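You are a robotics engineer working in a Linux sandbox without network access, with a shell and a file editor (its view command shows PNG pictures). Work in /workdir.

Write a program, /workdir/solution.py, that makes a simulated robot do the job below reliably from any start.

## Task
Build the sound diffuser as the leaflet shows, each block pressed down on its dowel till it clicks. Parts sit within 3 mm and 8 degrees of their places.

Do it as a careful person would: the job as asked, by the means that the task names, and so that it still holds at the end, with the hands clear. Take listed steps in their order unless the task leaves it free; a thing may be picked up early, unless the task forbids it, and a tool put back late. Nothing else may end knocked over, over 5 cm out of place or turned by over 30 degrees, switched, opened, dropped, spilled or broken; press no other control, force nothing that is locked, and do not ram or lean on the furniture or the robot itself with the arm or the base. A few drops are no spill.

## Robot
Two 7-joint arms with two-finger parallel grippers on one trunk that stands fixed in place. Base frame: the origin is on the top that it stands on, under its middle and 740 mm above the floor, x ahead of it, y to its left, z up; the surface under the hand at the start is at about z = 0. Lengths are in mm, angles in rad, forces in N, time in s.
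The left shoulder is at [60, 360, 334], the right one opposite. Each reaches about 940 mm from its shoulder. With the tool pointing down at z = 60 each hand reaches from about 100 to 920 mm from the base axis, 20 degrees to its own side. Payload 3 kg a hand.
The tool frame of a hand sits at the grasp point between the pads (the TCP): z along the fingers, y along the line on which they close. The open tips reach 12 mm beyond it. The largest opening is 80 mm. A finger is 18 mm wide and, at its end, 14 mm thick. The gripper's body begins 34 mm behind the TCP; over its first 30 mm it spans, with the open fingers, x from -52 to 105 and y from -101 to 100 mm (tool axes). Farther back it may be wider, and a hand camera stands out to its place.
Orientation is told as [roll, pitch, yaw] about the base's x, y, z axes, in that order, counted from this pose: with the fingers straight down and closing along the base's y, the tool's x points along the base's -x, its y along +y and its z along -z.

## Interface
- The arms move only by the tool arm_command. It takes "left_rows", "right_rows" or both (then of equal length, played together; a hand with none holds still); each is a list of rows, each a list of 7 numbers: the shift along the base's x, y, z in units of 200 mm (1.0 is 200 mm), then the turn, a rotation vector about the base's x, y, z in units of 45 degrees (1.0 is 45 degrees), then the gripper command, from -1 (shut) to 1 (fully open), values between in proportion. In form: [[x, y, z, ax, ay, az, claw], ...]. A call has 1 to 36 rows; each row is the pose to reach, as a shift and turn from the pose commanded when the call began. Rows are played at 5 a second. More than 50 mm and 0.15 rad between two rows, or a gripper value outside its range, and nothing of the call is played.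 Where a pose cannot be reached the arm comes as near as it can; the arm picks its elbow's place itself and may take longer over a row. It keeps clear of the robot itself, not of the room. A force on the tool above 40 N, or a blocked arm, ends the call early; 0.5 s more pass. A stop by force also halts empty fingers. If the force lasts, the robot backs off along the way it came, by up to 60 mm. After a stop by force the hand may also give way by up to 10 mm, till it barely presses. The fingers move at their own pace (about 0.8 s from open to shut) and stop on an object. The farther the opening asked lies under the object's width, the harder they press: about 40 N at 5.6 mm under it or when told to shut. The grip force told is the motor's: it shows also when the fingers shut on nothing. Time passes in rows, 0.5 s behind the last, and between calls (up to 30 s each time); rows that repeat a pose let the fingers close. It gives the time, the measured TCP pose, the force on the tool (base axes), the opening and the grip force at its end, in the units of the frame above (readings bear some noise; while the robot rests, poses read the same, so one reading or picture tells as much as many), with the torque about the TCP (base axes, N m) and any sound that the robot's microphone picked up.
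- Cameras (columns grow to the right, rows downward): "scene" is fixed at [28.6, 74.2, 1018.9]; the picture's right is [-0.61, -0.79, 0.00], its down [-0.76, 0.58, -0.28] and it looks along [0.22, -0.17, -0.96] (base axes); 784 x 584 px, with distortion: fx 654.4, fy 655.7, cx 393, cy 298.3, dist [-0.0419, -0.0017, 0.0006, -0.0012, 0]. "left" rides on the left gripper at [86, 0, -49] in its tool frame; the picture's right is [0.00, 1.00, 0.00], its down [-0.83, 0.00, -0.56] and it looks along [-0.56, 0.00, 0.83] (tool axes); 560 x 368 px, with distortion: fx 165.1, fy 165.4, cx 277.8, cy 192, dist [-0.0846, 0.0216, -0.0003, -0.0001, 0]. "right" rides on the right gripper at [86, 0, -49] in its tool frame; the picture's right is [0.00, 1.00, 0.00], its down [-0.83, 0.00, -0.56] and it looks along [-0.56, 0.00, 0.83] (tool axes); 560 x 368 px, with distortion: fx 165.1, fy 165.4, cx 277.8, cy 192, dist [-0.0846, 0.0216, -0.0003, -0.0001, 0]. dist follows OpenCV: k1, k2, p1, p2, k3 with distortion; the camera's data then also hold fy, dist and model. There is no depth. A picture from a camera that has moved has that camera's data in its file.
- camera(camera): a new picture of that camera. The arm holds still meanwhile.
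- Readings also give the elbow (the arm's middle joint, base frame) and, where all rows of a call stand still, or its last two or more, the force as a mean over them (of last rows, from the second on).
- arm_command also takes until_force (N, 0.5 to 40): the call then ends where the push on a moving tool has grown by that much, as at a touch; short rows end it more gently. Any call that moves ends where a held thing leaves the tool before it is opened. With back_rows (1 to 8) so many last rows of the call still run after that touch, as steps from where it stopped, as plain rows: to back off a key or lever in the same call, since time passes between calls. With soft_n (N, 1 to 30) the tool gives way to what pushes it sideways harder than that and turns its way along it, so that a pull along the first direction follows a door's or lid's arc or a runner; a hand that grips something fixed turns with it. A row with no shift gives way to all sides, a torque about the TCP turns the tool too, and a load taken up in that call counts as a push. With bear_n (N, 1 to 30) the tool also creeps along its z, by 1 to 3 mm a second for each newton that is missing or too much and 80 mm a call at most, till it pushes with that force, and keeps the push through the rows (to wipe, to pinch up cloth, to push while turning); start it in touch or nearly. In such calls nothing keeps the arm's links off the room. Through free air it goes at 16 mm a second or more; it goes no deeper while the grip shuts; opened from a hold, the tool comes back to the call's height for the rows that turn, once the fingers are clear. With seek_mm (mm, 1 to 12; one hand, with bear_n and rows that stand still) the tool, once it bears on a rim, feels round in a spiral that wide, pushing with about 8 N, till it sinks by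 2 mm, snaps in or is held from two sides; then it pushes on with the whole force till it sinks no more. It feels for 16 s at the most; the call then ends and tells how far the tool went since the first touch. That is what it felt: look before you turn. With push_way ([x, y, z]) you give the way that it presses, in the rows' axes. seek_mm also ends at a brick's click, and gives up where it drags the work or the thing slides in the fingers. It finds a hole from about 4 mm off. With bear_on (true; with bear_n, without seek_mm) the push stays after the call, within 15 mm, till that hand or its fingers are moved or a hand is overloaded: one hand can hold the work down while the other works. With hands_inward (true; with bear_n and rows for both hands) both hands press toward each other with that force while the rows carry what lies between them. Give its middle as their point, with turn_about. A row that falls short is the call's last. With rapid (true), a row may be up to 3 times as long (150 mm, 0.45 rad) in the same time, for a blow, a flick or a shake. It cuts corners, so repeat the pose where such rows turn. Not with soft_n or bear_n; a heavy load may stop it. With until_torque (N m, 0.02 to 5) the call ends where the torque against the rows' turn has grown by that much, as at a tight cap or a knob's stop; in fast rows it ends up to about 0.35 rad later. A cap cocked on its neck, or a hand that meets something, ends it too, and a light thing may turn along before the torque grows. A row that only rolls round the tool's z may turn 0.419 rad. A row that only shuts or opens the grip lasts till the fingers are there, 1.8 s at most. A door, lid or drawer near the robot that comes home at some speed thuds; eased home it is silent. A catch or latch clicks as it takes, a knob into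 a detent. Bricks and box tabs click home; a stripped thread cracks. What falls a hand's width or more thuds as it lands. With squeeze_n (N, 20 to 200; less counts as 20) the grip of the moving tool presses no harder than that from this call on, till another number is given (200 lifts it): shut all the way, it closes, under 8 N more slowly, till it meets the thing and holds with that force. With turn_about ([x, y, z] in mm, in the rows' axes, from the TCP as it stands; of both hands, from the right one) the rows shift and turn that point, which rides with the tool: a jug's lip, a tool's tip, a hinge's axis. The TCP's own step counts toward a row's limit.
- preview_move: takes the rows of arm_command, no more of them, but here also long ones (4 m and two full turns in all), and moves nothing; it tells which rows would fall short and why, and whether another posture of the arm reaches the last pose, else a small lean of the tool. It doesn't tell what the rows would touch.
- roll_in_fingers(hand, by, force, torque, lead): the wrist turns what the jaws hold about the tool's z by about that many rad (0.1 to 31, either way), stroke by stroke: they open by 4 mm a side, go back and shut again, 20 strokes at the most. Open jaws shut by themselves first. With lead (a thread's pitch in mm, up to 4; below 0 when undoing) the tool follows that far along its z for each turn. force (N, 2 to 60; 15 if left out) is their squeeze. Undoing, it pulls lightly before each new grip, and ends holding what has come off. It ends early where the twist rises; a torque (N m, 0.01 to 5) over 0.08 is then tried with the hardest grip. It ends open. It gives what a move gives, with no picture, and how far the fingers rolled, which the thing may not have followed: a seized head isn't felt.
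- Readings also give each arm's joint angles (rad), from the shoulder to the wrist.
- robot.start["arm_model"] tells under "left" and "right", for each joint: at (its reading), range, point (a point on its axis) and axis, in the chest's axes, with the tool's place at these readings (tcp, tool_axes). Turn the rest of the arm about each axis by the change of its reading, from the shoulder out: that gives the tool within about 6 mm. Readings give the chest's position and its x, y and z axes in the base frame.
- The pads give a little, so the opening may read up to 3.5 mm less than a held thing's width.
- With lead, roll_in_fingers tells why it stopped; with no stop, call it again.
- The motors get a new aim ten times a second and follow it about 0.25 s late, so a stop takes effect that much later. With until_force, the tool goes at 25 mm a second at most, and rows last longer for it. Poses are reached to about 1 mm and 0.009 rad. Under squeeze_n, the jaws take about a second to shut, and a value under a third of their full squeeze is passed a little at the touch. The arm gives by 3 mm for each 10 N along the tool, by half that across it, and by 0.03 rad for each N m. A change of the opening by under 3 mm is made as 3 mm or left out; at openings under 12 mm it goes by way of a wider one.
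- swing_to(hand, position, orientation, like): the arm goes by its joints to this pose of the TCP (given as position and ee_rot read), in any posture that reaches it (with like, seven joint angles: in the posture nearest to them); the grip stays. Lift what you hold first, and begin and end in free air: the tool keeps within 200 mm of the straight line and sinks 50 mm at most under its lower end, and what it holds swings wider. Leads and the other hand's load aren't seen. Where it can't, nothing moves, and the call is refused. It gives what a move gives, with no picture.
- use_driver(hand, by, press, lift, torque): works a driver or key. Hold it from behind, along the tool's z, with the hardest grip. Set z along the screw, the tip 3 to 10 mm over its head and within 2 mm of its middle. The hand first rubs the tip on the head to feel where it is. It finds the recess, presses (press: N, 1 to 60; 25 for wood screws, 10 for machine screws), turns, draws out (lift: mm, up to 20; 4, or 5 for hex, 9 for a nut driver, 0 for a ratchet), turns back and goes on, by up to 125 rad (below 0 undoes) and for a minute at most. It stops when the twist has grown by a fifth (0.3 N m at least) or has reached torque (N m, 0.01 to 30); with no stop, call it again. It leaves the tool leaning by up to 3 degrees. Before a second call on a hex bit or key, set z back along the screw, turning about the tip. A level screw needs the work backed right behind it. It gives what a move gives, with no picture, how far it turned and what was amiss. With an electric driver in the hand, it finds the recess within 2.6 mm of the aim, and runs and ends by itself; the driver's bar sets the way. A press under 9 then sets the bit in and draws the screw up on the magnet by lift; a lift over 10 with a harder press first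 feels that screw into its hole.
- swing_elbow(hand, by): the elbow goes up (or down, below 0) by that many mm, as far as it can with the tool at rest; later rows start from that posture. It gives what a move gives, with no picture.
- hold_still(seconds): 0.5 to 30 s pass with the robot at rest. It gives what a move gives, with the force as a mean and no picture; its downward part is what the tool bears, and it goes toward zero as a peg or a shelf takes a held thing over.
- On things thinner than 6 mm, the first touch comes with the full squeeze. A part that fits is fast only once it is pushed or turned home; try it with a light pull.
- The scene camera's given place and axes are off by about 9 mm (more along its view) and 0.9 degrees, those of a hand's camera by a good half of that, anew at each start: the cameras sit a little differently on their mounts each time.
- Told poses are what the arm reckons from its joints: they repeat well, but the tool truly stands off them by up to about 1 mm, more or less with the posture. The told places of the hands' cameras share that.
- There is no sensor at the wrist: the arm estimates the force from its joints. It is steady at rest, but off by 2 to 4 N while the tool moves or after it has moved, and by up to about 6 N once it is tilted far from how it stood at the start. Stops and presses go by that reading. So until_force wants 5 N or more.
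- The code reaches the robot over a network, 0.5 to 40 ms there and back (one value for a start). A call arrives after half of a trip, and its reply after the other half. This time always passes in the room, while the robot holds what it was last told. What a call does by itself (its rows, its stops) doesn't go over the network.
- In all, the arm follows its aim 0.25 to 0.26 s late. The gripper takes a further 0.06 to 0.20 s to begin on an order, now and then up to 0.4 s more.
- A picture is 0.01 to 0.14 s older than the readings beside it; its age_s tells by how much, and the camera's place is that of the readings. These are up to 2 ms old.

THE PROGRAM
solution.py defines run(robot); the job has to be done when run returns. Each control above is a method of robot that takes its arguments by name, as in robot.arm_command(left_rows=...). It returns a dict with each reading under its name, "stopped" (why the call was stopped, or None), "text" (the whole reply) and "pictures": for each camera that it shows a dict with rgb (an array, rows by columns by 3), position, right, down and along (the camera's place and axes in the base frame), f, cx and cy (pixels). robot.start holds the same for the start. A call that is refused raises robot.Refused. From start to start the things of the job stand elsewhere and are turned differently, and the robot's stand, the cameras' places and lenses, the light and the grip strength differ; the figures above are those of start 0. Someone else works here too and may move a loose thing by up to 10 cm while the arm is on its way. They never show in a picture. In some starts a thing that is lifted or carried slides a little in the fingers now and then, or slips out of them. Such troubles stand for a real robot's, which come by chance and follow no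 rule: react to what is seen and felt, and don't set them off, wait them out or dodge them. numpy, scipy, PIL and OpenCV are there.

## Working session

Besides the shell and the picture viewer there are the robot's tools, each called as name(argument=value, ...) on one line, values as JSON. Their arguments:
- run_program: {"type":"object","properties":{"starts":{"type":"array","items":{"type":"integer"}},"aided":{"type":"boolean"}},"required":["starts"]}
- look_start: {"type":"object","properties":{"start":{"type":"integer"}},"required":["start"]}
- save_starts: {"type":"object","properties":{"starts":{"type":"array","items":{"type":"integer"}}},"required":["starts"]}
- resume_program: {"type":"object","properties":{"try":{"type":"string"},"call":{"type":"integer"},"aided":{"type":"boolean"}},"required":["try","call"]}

Start 0 reads:
time: 0.0
left_position: [671.8, 164.9, 310.6]
left_ee_rot: [0.0, 0.0, 0.0]
left_contact_force: [0.0, 0.0, 0.0]
left_ft_torque: [0.0, 0.0, 0.0]
left_gripper_width: 80.1
left_grip_force: 0.1
left_joint angles: [0.241, 0.302, 0.077, 1.723, -0.026, 1.119, 0.325]
left_elbow: [226.0, 313.1, 611.0]
right_position: [473.0, -296.0, 262.5]
right_ee_rot: [0.0, 0.002, 0.0]
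right_contact_force: [0.0, 0.0, 0.0]
right_ft_torque: [0.0, 0.0, 0.0]
right_gripper_width: 80.1
right_grip_force: 0.1
right_joint angles: [0.08, -0.297, 0.075, 2.585, 0.028, 0.853, 0.133]
right_elbow: [46.0, -354.9, 659.9]
chest position: [0.2, 0.1, 334.0]
chest axes: [[1.0, -0.0002, 0.0], [0.0002, 1.0, 0.0], [0.0, 0.0, 1.0]]
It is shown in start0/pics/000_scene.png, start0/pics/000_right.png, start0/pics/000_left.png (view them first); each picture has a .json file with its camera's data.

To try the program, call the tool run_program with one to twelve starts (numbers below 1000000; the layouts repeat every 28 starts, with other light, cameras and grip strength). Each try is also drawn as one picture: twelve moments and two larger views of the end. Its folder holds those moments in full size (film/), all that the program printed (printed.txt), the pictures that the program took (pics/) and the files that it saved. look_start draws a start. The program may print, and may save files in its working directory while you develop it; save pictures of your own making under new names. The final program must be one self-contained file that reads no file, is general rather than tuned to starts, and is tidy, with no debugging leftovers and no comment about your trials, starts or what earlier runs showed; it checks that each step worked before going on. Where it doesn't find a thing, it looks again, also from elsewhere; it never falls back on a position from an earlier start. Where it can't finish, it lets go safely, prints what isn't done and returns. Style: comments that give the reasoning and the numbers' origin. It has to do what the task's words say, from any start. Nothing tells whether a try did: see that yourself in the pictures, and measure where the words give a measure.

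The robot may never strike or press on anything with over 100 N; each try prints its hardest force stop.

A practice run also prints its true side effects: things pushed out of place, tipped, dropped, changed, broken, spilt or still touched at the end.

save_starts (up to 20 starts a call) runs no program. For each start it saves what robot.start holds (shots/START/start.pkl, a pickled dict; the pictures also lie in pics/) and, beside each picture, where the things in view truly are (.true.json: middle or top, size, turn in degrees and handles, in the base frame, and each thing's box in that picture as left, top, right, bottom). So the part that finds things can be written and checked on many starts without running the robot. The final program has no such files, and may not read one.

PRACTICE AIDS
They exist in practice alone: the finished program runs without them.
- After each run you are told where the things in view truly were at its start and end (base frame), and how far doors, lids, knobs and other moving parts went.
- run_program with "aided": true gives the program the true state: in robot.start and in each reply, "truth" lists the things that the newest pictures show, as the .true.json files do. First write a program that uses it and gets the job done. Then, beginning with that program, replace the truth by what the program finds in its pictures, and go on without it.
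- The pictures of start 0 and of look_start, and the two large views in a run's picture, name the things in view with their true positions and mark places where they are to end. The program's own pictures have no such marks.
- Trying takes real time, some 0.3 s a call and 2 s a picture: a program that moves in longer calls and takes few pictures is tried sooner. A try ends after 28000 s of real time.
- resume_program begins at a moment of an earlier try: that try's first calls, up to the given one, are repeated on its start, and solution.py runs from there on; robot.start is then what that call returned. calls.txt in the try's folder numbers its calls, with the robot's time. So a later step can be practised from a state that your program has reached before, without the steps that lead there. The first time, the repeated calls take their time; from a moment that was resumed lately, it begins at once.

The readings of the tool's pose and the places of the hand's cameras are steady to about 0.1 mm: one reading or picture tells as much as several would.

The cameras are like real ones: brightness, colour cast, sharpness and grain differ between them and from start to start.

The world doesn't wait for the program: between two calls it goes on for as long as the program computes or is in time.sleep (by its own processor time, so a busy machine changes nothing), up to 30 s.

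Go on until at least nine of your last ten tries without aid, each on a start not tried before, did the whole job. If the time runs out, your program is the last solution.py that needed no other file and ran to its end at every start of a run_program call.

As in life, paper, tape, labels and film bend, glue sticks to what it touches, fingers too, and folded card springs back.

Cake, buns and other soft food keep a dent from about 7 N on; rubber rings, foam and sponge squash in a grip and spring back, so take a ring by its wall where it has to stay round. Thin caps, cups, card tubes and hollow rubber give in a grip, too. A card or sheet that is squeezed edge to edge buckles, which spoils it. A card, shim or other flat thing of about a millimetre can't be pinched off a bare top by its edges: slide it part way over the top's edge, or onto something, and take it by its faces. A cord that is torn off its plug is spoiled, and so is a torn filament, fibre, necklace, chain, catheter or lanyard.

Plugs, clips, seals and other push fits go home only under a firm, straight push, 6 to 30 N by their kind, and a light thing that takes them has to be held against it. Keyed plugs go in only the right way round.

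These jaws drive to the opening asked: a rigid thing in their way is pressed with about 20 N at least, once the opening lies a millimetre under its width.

```bash
cd /workdir; ls -laR . | head -50; cat start0/pics/*.json; nproc; free -g; python3 -V
```

```text
.:
total 16
drwxr-xr-x  4 agent agent 4096 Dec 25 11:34 .
drwxr-xr-x 22 root  root  4096 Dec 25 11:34 ..
drwxr-xr-x  2 agent agent 4096 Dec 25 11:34 pics
drwxr-xr-x  3 agent agent 4096 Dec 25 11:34 start0

./pics:
total 8
drwxr-xr-x 2 agent agent 4096 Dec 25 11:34 .
drwxr-xr-x 4 agent agent 4096 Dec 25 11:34 ..

./start0:
total 12
drwxr-xr-x 3 agent agent 4096 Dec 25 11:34 .
drwxr-xr-x 4 agent agent 4096 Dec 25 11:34 ..
drwxr-xr-x 2 agent agent 4096 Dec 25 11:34 pics

./start0/pics:
total 1280
drwxr-xr-x 2 agent agent   4096 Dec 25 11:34 .
drwxr-xr-x 3 agent agent   4096 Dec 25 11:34 ..
-rw-r--r-- 1 agent agent    274 Jan  1  1970 000_left.json
-rw-r--r-- 1 agent agent 284148 Jan  1  1970 000_left.png
-rw-r--r-- 1 agent agent    274 Jan  1  1970 000_right.json
-rw-r--r-- 1 agent agent 283057 Jan  1  1970 000_right.png
-rw-r--r-- 1 agent agent    275 Jan  1  1970 000_scene.json
-rw-r--r-- 1 agent agent 713342 Jan  1  1970 000_scene.png
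{"position": [585.8, 165.1, 359.5], "right": [-0.0002, 1.0, -0.0017], "down": [0.8264, 0.0012, 0.5631], "along": [0.5631, -0.0012, -0.8264], "f": 165.1, "cx": 277.8, "cy": 192.0, "fy": 165.4, "dist": [-0.0846, 0.0216, -0.0003, -0.0001, 0], "model": "radial", "age_s": 0.018}{"position": [386.9, -295.6, 310.3], "right": [0.0006, 1.0, -0.0022], "down": [0.8269, 0.0008, 0.5625], "along": [0.5625, -0.0021, -0.8269], "f": 165.1, "cx": 277.8, "cy": 192.0, "fy": 165.4, "dist": [-0.0846, 0.0216, -0.0003, -0.0001, 0], "model": "radial", "age_s": 0.041}{"position": [28.6, 74.2, 1018.9], "right": [-0.6067, -0.7949, 0.0], "down": [-0.7633, 0.5825, -0.2794], "along": [0.2221, -0.1695, -0.9602], "f": 654.4, "cx": 393.0, "cy": 298.3, "fy": 655.7, "dist": [-0.0419, -0.0017, 0.0006, -0.0012, 0], "model": "radial", "age_s": 0.058}2
               total        used        free      shared  buff/cache   available
Mem:               3           0           3           0           0           3
Swap:              0           0           0
Python 3.13.15
```

View /workdir/start0/pics/000_scene.png

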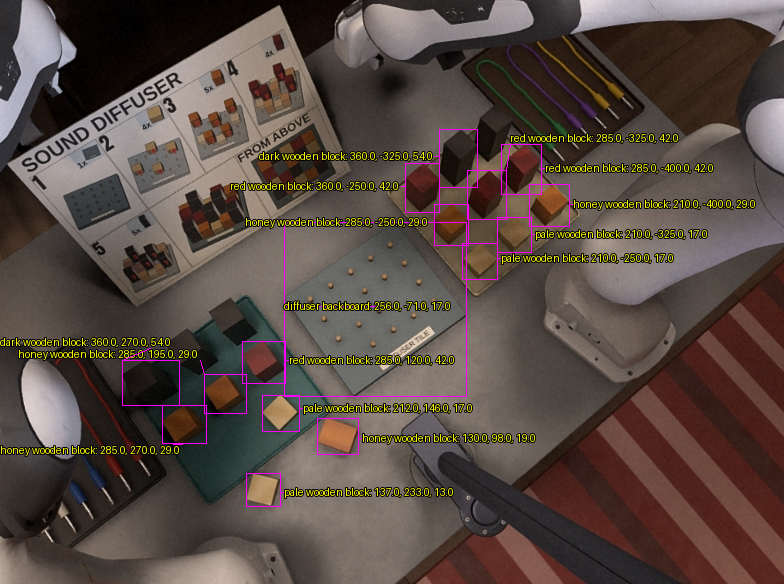

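View /workdir/start0/pics/000_right.png

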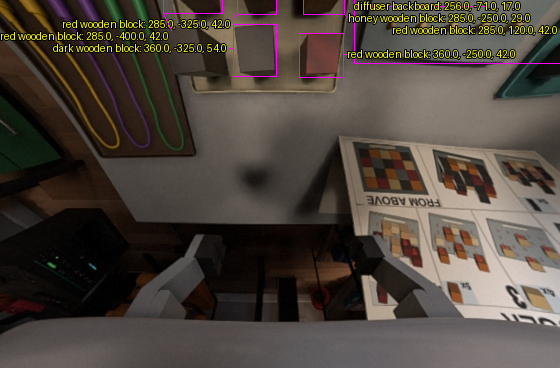

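View /workdir/start0/pics/000_left.png

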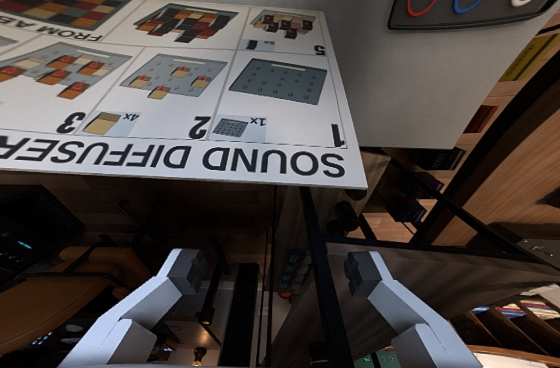

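save_starts(starts=[0,1,2,3,4,5,6,7,8,9,10,11,12,13])

```text
shots/0: start.pkl, pics/000_scene.true.json, pics/000_right.true.json, pics/000_left.true.json
shots/1: start.pkl, pics/000_scene.true.json, pics/000_right.true.json, pics/000_left.true.json
shots/2: start.pkl, pics/000_scene.true.json, pics/000_right.true.json, pics/000_left.true.json
shots/3: start.pkl, pics/000_scene.true.json, pics/000_right.true.json, pics/000_left.true.json
shots/4: start.pkl, pics/000_scene.true.json, pics/000_right.true.json, pics/000_left.true.json
shots/5: start.pkl, pics/000_scene.true.json, pics/000_right.true.json, pics/000_left.true.json
shots/6: start.pkl, pics/000_scene.true.json, pics/000_right.true.json, pics/000_left.true.json
shots/7: start.pkl, pics/000_scene.true.json, pics/000_right.true.json, pics/000_left.true.json
shots/8: start.pkl, pics/000_scene.true.json, pics/000_right.true.json, pics/000_left.true.json
shots/9: start.pkl, pics/000_scene.true.json, pics/000_right.true.json, pics/000_left.true.json
shots/10: start.pkl, pics/000_scene.true.json, pics/000_right.true.json, pics/000_left.true.json
shots/11: start.pkl, pics/000_scene.true.json, pics/000_right.true.json, pics/000_left.true.json
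shots/12: start.pkl, pics/000_scene.true.json, pics/000_right.true.json, pics/000_left.true.json
shots/13: start.pkl, pics/000_scene.true.json, pics/000_right.true.json, pics/000_left.true.json
```

save_starts(starts=[14,15,16,17,18,19,20,21,22,23,24,25,26,27])

```text
shots/14: start.pkl, pics/000_scene.true.json, pics/000_right.true.json, pics/000_left.true.json
shots/15: start.pkl, pics/000_scene.true.json, pics/000_right.true.json, pics/000_left.true.json
shots/16: start.pkl, pics/000_scene.true.json, pics/000_right.true.json, pics/000_left.true.json
shots/17: start.pkl, pics/000_scene.true.json, pics/000_right.true.json, pics/000_left.true.json
shots/18: start.pkl, pics/000_scene.true.json, pics/000_right.true.json, pics/000_left.true.json
shots/19: start.pkl, pics/000_scene.true.json, pics/000_right.true.json, pics/000_left.true.json
shots/20: start.pkl, pics/000_scene.true.json, pics/000_right.true.json, pics/000_left.true.json
shots/21: start.pkl, pics/000_scene.true.json, pics/000_right.true.json, pics/000_left.true.json
shots/22: start.pkl, pics/000_scene.true.json, pics/000_right.true.json, pics/000_left.true.json
shots/23: start.pkl, pics/000_scene.true.json, pics/000_right.true.json, pics/000_left.true.json
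shots/24: start.pkl, pics/000_scene.true.json, pics/000_right.true.json, pics/000_left.true.json
shots/25: start.pkl, pics/000_scene.true.json, pics/000_right.true.json, pics/000_left.true.json
shots/26: start.pkl, pics/000_scene.true.json, pics/000_right.true.json, pics/000_left.true.json
shots/27: start.pkl, pics/000_scene.true.json, pics/000_right.true.json, pics/000_left.true.json
```

```bash
cd /workdir; ls -R shots/0; cat shots/0/pics/000_scene.true.json; echo; python3 -c "
import pickle
d=pickle.load(open('shots/0/start.pkl','rb'))
for k,v in d.items():
    if k=='pictures':
        for c,p in v.items():
            print(c,{a:(b if a!='rgb' else b.shape) for a,b in p.items()})
    else: print(k,repr(v))
"; pip list 2>/dev/null
```

```text
shots/0:
pics
start.pkl

shots/0/pics:
000_left.json
000_left.png
000_left.true.json
000_right.json
000_right.png
000_right.true.json
000_scene.json
000_scene.png
000_scene.true.json
{"time_s": 0.0, "things": [{"name": "diffuser backboard", "centre": [256.0, -71.0, 17.0], "size": [220.0, 195.0, 33.0], "yaw": -92.0, "tilt": 0, "foot_top_z": [0.0, 33.0], "box": [284, 222, 466, 396]}, {"name": "pale wooden block", "centre": [137.0, 233.0, 13.0], "size": [38.0, 38.0, 25.0], "yaw": 128.0, "tilt": 0, "foot_top_z": [0.0, 25.0], "box": [246, 473, 280, 506]}, {"name": "pale wooden block", "centre": [210.0, -250.0, 17.0], "size": [38.0, 38.0, 25.0], "yaw": -87.0, "tilt": 0, "foot_top_z": [4.0, 29.0], "box": [462, 243, 497, 279]}, {"name": "pale wooden block", "centre": [212.0, 146.0, 17.0], "size": [38.0, 38.0, 25.0], "yaw": -82.0, "tilt": 0, "foot_top_z": [4.0, 29.0], "box": [262, 395, 299, 431]}, {"name": "pale wooden block", "centre": [210.0, -325.0, 17.0], "size": [38.0, 38.0, 25.0], "yaw": -88.0, "tilt": 0, "foot_top_z": [4.0, 29.0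], "box": [497, 217, 531, 252]}, {"name": "honey wooden block", "centre": [210.0, -400.0, 29.0], "size": [38.0, 38.0, 50.0], "yaw": -89.0, "tilt": 0, "foot_top_z": [4.0, 54.0], "box": [529, 184, 569, 226]}, {"name": "honey wooden block", "centre": [130.0, 98.0, 19.0], "size": [38.0, 38.0, 50.0], "yaw": -147.0, "tilt": 90, "foot_top_z": [0.0, 38.0], "box": [317, 418, 358, 454]}, {"name": "honey wooden block", "centre": [285.0, -250.0, 29.0], "size": [38.0, 38.0, 50.0], "yaw": -86.0, "tilt": 0, "foot_top_z": [4.0, 54.0], "box": [434, 204, 468, 245]}, {"name": "honey wooden block", "centre": [285.0, 270.0, 29.0], "size": [38.0, 38.0, 50.0], "yaw": -92.0, "tilt": 0, "foot_top_z": [4.0, 54.0], "box": [162, 405, 206, 443]}, {"name": "honey wooden block", "centre": [285.0, 195.0, 29.0], "size": [38.0, 38.0, 50.0], "yaw": -92.0, "tilt": 0, "foot_top_z": [4.0, 54.0], "box": [204, 374, 246, 413]}, {"name": "red wooden block", "centre": [285.0, -325.0, 42.0], "size": [38.0, 38.0, 75.0], "yaw": -86.0, "tilt": 0, "foot_top_z": [4.0, 79.0], "box": [467, 170, 506, 219]}, {"name": "red wooden block", "centre": [285.0, 120.0, 42.0], "size": [38.0, 38.0, 75.0], "yaw": -93.0, "tilt": 0, "foot_top_z": [4.0, 79.0], "box": [242, 341, 285, 383]}, {"name": "red wooden block", "centre": [285.0, -400.0, 42.0], "size": [38.0, 38.0, 75.0], "yaw": -89.0, "tilt": 0, "foot_top_z": [4.0, 79.0], "box": [501, 144, 541, 194]}, {"name": "red wooden block", "centre": [360.0, -250.0, 42.0], "size": [38.0, 38.0, 75.0], "yaw": -88.0, "tilt": 0, "foot_top_z": [4.0, 79.0], "box": [405, 163, 439, 212]}, {"name": "dark wooden block", "centre": [360.0, 270.0, 54.0], "size": [38.0, 38.0, 100.0], "yaw": -94.0, "tilt": 0, "foot_top_z": [4.0, 104.0], "box": [122, 360, 179, 405]}, {"name": "dark wooden block", "centre":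 [360.0, -325.0, 54.0], "size": [38.0, 38.0, 100.0], "yaw": -87.0, "tilt": 0, "foot_top_z": [4.0, 104.0], "box": [439, 129, 477, 187]}]}
stopped None
text 'time: 0.0\nleft_position: [671.8, 164.9, 310.6]\nleft_ee_rot: [0.0, 0.0, 0.0]\nleft_contact_force: [0.0, 0.0, 0.0]\nleft_ft_torque: [0.0, 0.0, 0.0]\nleft_gripper_width: 80.1\nleft_grip_force: 0.1\nleft_joint angles: [0.241, 0.302, 0.077, 1.723, -0.026, 1.119, 0.325]\nleft_elbow: [226.0, 313.1, 611.0]\nright_position: [473.0, -296.0, 262.5]\nright_ee_rot: [0.0, 0.002, 0.0]\nright_contact_force: [0.0, 0.0, 0.0]\nright_ft_torque: [0.0, 0.0, 0.0]\nright_gripper_width: 80.1\nright_grip_force: 0.1\nright_joint angles: [0.08, -0.297, 0.075, 2.585, 0.028, 0.853, 0.133]\nright_elbow: [46.0, -354.9, 659.9]\nchest position: [0.2, 0.1, 334.0]\nchest axes: [[1.0, -0.0002, 0.0], [0.0002, 1.0, 0.0], [0.0, 0.0, 1.0]]'
time 0.0
left_position [671.8, 164.9, 310.6]
left_ee_rot [0.0, 0.0, 0.0]
left_contact_force [0.0, 0.0, 0.0]
left_ft_torque [0.0, 0.0, 0.0]
left_gripper_width 80.1
left_grip_force 0.1
left_joint angles [0.241, 0.302, 0.077, 1.723, -0.026, 1.119, 0.325]
left_elbow [226.0, 313.1, 611.0]
right_position [473.0, -296.0, 262.5]
right_ee_rot [0.0, 0.002, 0.0]
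right_contact_force [0.0, 0.0, 0.0]
right_ft_torque [0.0, 0.0, 0.0]
right_gripper_width 80.1
right_grip_force 0.1
right_joint angles [0.08, -0.297, 0.075, 2.585, 0.028, 0.853, 0.133]
right_elbow [46.0, -354.9, 659.9]
chest position [0.2, 0.1, 334.0]
chest axes [[1.0, -0.0002, 0.0], [0.0002, 1.0, 0.0], [0.0, 0.0, 1.0]]
scene {'position': array([  28.6,   74.2, 1018.9]), 'right': array([-0.6067, -0.7949,  0.    ]), 'down': array([-0.7633,  0.5825, -0.2794]), 'along': array([ 0.2221, -0.1695, -0.9602]), 'f': 654.4, 'cx': 393.0, 'cy': 298.3, 'fy': 655.7, 'dist': array([-0.0419, -0.0017,  0.0006, -0.0012,  0.    ]), 'model': 'radial', 'age_s': 0.058, 'rgb': (584, 784, 3)}
right {'position': array([ 386.9, -295.6,  310.3]), 'right': array([ 6.0e-04,  1.0e+00, -2.2e-03]), 'down': array([8.269e-01, 8.000e-04, 5.625e-01]), 'along': array([ 0.5625, -0.0021, -0.8269]), 'f': 165.1, 'cx': 277.8, 'cy': 192.0, 'fy': 165.4, 'dist': array([-0.0846,  0.0216, -0.0003, -0.0001,  0.    ]), 'model': 'radial', 'age_s': 0.041, 'rgb': (368, 560, 3)}
left {'position': array([585.8, 165.1, 359.5]), 'right': array([-2.0e-04,  1.0e+00, -1.7e-03]), 'down': array([0.8264, 0.0012, 0.5631]), 'along': array([ 0.5631, -0.0012, -0.8264]), 'f': 165.1, 'cx': 277.8, 'cy': 192.0, 'fy': 165.4, 'dist': array([-0.0846,  0.0216, -0.0003, -0.0001,  0.    ]), 'model': 'radial', 'age_s': 0.018, 'rgb': (368, 560, 3)}
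arm_model {'left': {'at': [0.24051, 0.30194, 0.07662, 1.72177, -0.02531, 1.11876, 0.32481], 'range': [[-2.86234, 2.86234], [-1.72788, 1.72788], [-2.86234, 2.86234], [0.10472, 3.03687], [-2.86234, 2.86234], [-0.57596, 3.12414], [-3.64774, 2.07694]], 'point': [[60.0, 360.0, 0.0], [60.0, 360.0, 0.0], [151.3, 337.6, 301.7], [226.0, 312.8, 277.3], [588.2, 193.0, 183.7], [588.2, 193.0, 183.7], [671.6, 164.9, 76.7]], 'axis': [[0.0, 0.0, -1.0], [0.2382, 0.9712, 0.0], [-0.2888, 0.0708, -0.9548], [0.3086, 0.9509, -0.0228], [-0.8525, 0.2871, 0.4368], [0.3192, 0.9477, 0.0], [0.0, 0.0, 1.0]], 'slides': [False, False, False, False, False, False, False], 'tcp': [671.6, 164.9, -23.3], 'tool_axes': [[-1.0, 0.0, 0.0], [0.0, 1.0, 0.0], [0.0, 0.0, -1.0]]}, 'right': {'at': [0.08029, -0.29636, 0.07418, 2.58483, 0.02827, 0.85382, 0.13299], 'range': [[-2.86234, 2.86234], [-1.72788, 1.72788], [-2.86234, 2.86234], [0.10472, 3.03687], [-2.86234, 2.86234], [-0.57596, 3.12414], [-3.64774, 2.07694]], 'point': [[60.0, -360.0, 0.0], [60.0, -360.0, 0.0], [-32.0, -367.4, 302.3], [46.0, -355.0, 326.3], [386.1, -307.3, 135.7], [386.1, -307.3, 135.7], [473.2, -295.8, 28.6]], 'axis': [[0.0, 0.0, 1.0], [-0.0801, 0.9968, 0.0], [-0.2911, -0.0234, 0.9564], [-0.1506, 0.9884, -0.0217], [0.7464, 0.0993, -0.6581], [-0.1322, 0.9912, -0.0003], [-0.0011, -0.0005, -1.0]], 'slides': [False, False, False, False, False, False, False], 'tcp': [473.1, -295.8, -71.4], 'tool_axes': [[-1.0, 0.0004, 0.0011], [0.0004, 1.0, -0.0005], [-0.0011, -0.0005, -1.0]]}}
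```

```bash
cd /workdir; mkdir -p tmp; cat > tmp/mont.py <<'E'
import pickle,numpy as np,cv2,sys
for g in range(7):
    ims=[]
    for s in range(g*4,g*4+4):
        d=pickle.load(open(f'shots/{s}/start.pkl','rb'))
        im=d['pictures']['scene']['rgb'][:,:,::-1].copy()
        cv2.putText(im,str(s),(10,30),0,1,(0,255,0),2)
        ims.append(im)
    cv2.imwrite(f'tmp/m{g}.png',np.vstack([np.hstack(ims[:2]),np.hstack(ims[2:])]))
for s in range(28):
    d=pickle.load(open(f'shots/{s}/start.pkl','rb'))
    p=d['pictures']['scene']
    print(s,p['position'],p['along'],p['f'],p['rgb'].shape,d['left_position'],d['right_position'],d['left_ee_rot'],d['right_ee_rot'],d['chest position'],d['pictures']['left']['f'],d['pictures']['left']['rgb'].shape)
E
python3 tmp/mont.py; python3 -c "import cv2,scipy,numpy;print(cv2.__version__,scipy.__version__,numpy.__version__)"
```

```text
0 [  28.6   74.2 1018.9] [ 0.2221 -0.1695 -0.9602] 654.4 (584, 784, 3) [671.8, 164.9, 310.6] [473.0, -296.0, 262.5] [0.0, 0.0, 0.0] [0.0, 0.002, 0.0] [0.2, 0.1, 334.0] 165.1 (368, 560, 3)
1 [ -17.  -864.8  371. ] [ 0.3809  0.8759 -0.2963] 646.1 (584, 784, 3) [647.8, 76.8, 265.6] [563.0, -351.6, 272.7] [0.0, 0.0, 0.0] [0.0, -0.002, 0.002] [-0.0, 0.1, 334.0] 165.1 (368, 560, 3)
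2 [ -17.3   77.6 1022.4] [ 0.2534 -0.0307 -0.9669] 683.0 (584, 784, 3) [565.0, 341.1, 298.8] [474.1, -103.5, 257.1] [0.0, 0.002, 0.002] [0.0, 0.0, 0.0] [0.1, -0.0, 334.1] 165.1 (368, 560, 3)
3 [  28.5 -102.3 1030.9] [ 0.1938  0.0531 -0.9796] 614.0 (584, 784, 3) [627.9, 78.8, 303.3] [470.9, -302.8, 302.5] [0.0, 0.0, 0.0] [0.0, 0.0, -0.002] [0.1, 0.1, 334.0] 165.1 (368, 560, 3)
4 [  56.1 -689.8  741.5] [ 0.2148  0.6375 -0.74  ] 673.6 (584, 784, 3) [521.4, 139.3, 336.0] [454.6, -294.0, 242.5] [0.0, -0.002, -0.002] [0.0, 0.0, -0.002] [0.0, 0.2, 334.0] 165.1 (368, 560, 3)
5 [ -65.5   78.5 1012.9] [ 0.408  -0.1751 -0.896 ] 586.1 (584, 784, 3) [550.0, 103.6, 250.6] [566.4, -382.1, 313.8] [0.0, 0.0, 0.0] [0.0, 0.002, -0.002] [-0.1, 0.1, 334.0] 165.1 (368, 560, 3)
6 [  -3.2   58.3 1040.2] [ 0.3069 -0.1795 -0.9347] 584.8 (584, 784, 3) [551.7, 93.0, 321.1] [533.3, -447.6, 242.8] [0.0, 0.0, -0.002] [0.0, 0.0, -0.001] [-0.2, -0.1, 333.9] 165.1 (368, 560, 3)
7 [ -12.2  -34.8 1000.8] [ 0.2936 -0.0277 -0.9555] 671.7 (584, 784, 3) [620.8, 162.0, 257.9] [497.2, -340.1, 250.9] [0.0, 0.0, 0.0] [0.0, 0.0, 0.0] [-0.0, 0.2, 334.0] 165.1 (368, 560, 3)
8 [  68.3    4.6 1026.5] [ 0.1955 -0.0939 -0.9762] 632.2 (584, 784, 3) [566.3, 128.0, 248.9] [504.4, -367.0, 326.0] [0.0, 0.0, 0.0] [0.0, 0.0, 0.0] [-0.0, -0.1, 334.0] 165.1 (368, 560, 3)
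9 [  56.9 -704.1  730.3] [ 0.2893  0.6588 -0.6945] 595.4 (584, 784, 3) [557.8, 44.7, 286.3] [483.4, -398.7, 298.5] [0.0, 0.001, 0.002] [0.0, 0.0, 0.0] [0.1, -0.0, 334.0] 165.1 (368, 560, 3)
10 [  35.3   13.2 1023. ] [ 0.2587 -0.1005 -0.9607] 663.0 (584, 784, 3) [671.7, 154.1, 245.3] [582.9, -360.5, 253.6] [0.0, -0.002, 0.002] [0.0, 0.0, 0.0] [-0.1, 0.1, 333.9] 165.1 (368, 560, 3)
11 [  64.7  141.7 1003.7] [ 0.1924 -0.1297 -0.9727] 668.4 (584, 784, 3) [473.0, 328.4, 280.3] [491.4, -170.3, 346.9] [0.0, 0.0, 0.0] [0.0, 0.0, 0.0] [-0.1, -0.1, 334.1] 165.1 (368, 560, 3)
12 [ -45.1 -637.6  735.5] [ 0.4075  0.5627 -0.7193] 709.4 (584, 784, 3) [556.7, 145.5, 306.7] [436.8, -350.3, 324.8] [0.0, 0.0, 0.0] [0.0, 0.0, 0.0] [-0.1, -0.2, 334.1] 165.1 (368, 560, 3)
13 [-99.8   5.2 875.1] [ 0.3595  0.031  -0.9326] 369.9 (584, 784, 3) [585.4, 377.7, 276.2] [584.9, -121.4, 307.9] [0.0, 0.0, 0.0] [0.002, -0.002, -0.002] [0.0, -0.1, 334.0] 165.1 (368, 560, 3)
14 [  17.3 -735.5  640. ] [ 0.3299  0.7204 -0.61  ] 598.2 (584, 784, 3) [524.0, 81.9, 352.1] [502.5, -357.7, 270.6] [0.0, 0.0, 0.0] [0.0, 0.0, 0.0] [0.1, -0.1, 334.0] 165.1 (368, 560, 3)
15 [  36.6 -681.3  776. ] [ 0.3149  0.5585 -0.7674] 721.6 (584, 784, 3) [513.0, 106.1, 346.6] [542.3, -385.0, 274.4] [0.0, 0.0, 0.0] [0.0, 0.0, 0.0] [0.0, 0.1, 334.1] 165.1 (368, 560, 3)
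16 [  64.1   34.7 1056.5] [ 0.1818 -0.128  -0.975 ] 696.0 (584, 784, 3) [580.8, 52.9, 311.2] [517.0, -426.1, 345.4] [0.0, 0.0, 0.0] [-0.002, -0.002, 0.0] [-0.1, -0.1, 333.8] 165.1 (368, 560, 3)
17 [  34.4   93.9 1009.2] [ 0.2609 -0.2446 -0.9338] 500.9 (584, 784, 3) [572.1, 124.6, 300.5] [537.8, -362.8, 340.0] [0.0, 0.0, 0.0] [0.0, 0.0, 0.0] [-0.1, 0.1, 334.0] 165.1 (368, 560, 3)
18 [ 5.000e-01 -7.396e+02  6.940e+02] [ 0.3733  0.6667 -0.6451] 631.5 (584, 784, 3) [552.6, 85.8, 243.3] [533.8, -379.8, 334.4] [0.0, 0.002, -0.002] [0.002, -0.002, -0.002] [-0.0, 0.0, 334.2] 165.1 (368, 560, 3)
19 [  65.4 -121.2 1014.8] [ 0.2267  0.09   -0.9698] 710.0 (584, 784, 3) [565.1, 228.7, 320.5] [512.4, -218.2, 302.6] [0.0, 0.0, 0.0] [0.0, 0.0, 0.0] [-0.1, -0.0, 334.1] 165.1 (368, 560, 3)
20 [ -253.3 -1449.4   803.1] [ 0.3392  0.8412 -0.4212] 754.3 (584, 784, 3) [558.9, 123.4, 311.2] [501.9, -366.5, 275.2] [0.0, 0.0, 0.0] [0.0, 0.0, 0.0] [0.0, -0.0, 334.0] 165.1 (368, 560, 3)
21 [-94.4   5.8 879.3] [ 0.4188  0.0372 -0.9073] 437.3 (584, 784, 3) [487.6, 310.9, 257.5] [603.7, -167.4, 312.0] [0.0, 0.0, -0.004] [0.0, 0.0, 0.0] [-0.1, -0.2, 333.9] 165.1 (368, 560, 3)
22 [  -5.8   37.5 1135.6] [ 0.2954  0.0069 -0.9554] 600.9 (584, 784, 3) [360.4, 403.8, 285.0] [694.5, -360.8, 240.3] [0.0, 0.002, -0.001] [0.0, 0.0, 0.002] [-0.0, 0.1, 334.0] 165.1 (368, 560, 3)
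23 [ -18.   -23.8 1017.6] [ 0.3765 -0.052  -0.925 ] 603.4 (584, 784, 3) [679.0, 135.0, 299.6] [586.4, -336.6, 309.7] [0.0, 0.0, 0.0] [0.0, 0.0, 0.002] [0.0, -0.1, 334.0] 165.1 (368, 560, 3)
24 [   5.5 -116.6 1021.6] [ 0.2094  0.0414 -0.977 ] 659.7 (584, 784, 3) [573.5, 65.9, 338.5] [507.6, -399.9, 306.0] [0.0, 0.0, -0.002] [0.0, 0.0, 0.0] [-0.0, -0.0, 334.0] 165.1 (368, 560, 3)
25 [  12.4 -753.4  725.9] [ 0.3621  0.6515 -0.6666] 660.0 (584, 784, 3) [556.9, 59.0, 312.2] [542.6, -432.8, 262.6] [0.0, 0.0, 0.0] [0.0, 0.0, 0.0] [0.0, -0.1, 334.0] 165.1 (368, 560, 3)
26 [ 195.5 -829.3  607.7] [ 0.1197  0.8152 -0.5667] 636.4 (584, 784, 3) [544.1, 130.1, 280.7] [431.5, -380.2, 312.6] [0.0, 0.0, 0.0] [-0.003, 0.002, 0.002] [-0.1, 0.1, 334.1] 165.1 (368, 560, 3)
27 [-78.  318.  882.7] [ 0.3179 -0.4773 -0.8192] 618.5 (584, 784, 3) [615.7, 149.1, 283.2] [478.5, -290.3, 283.6] [0.0, 0.0, 0.0] [0.0, 0.0, 0.0] [-0.1, -0.1, 334.0] 165.1 (368, 560, 3)
4.12.0 1.16.1 2.3.5
```

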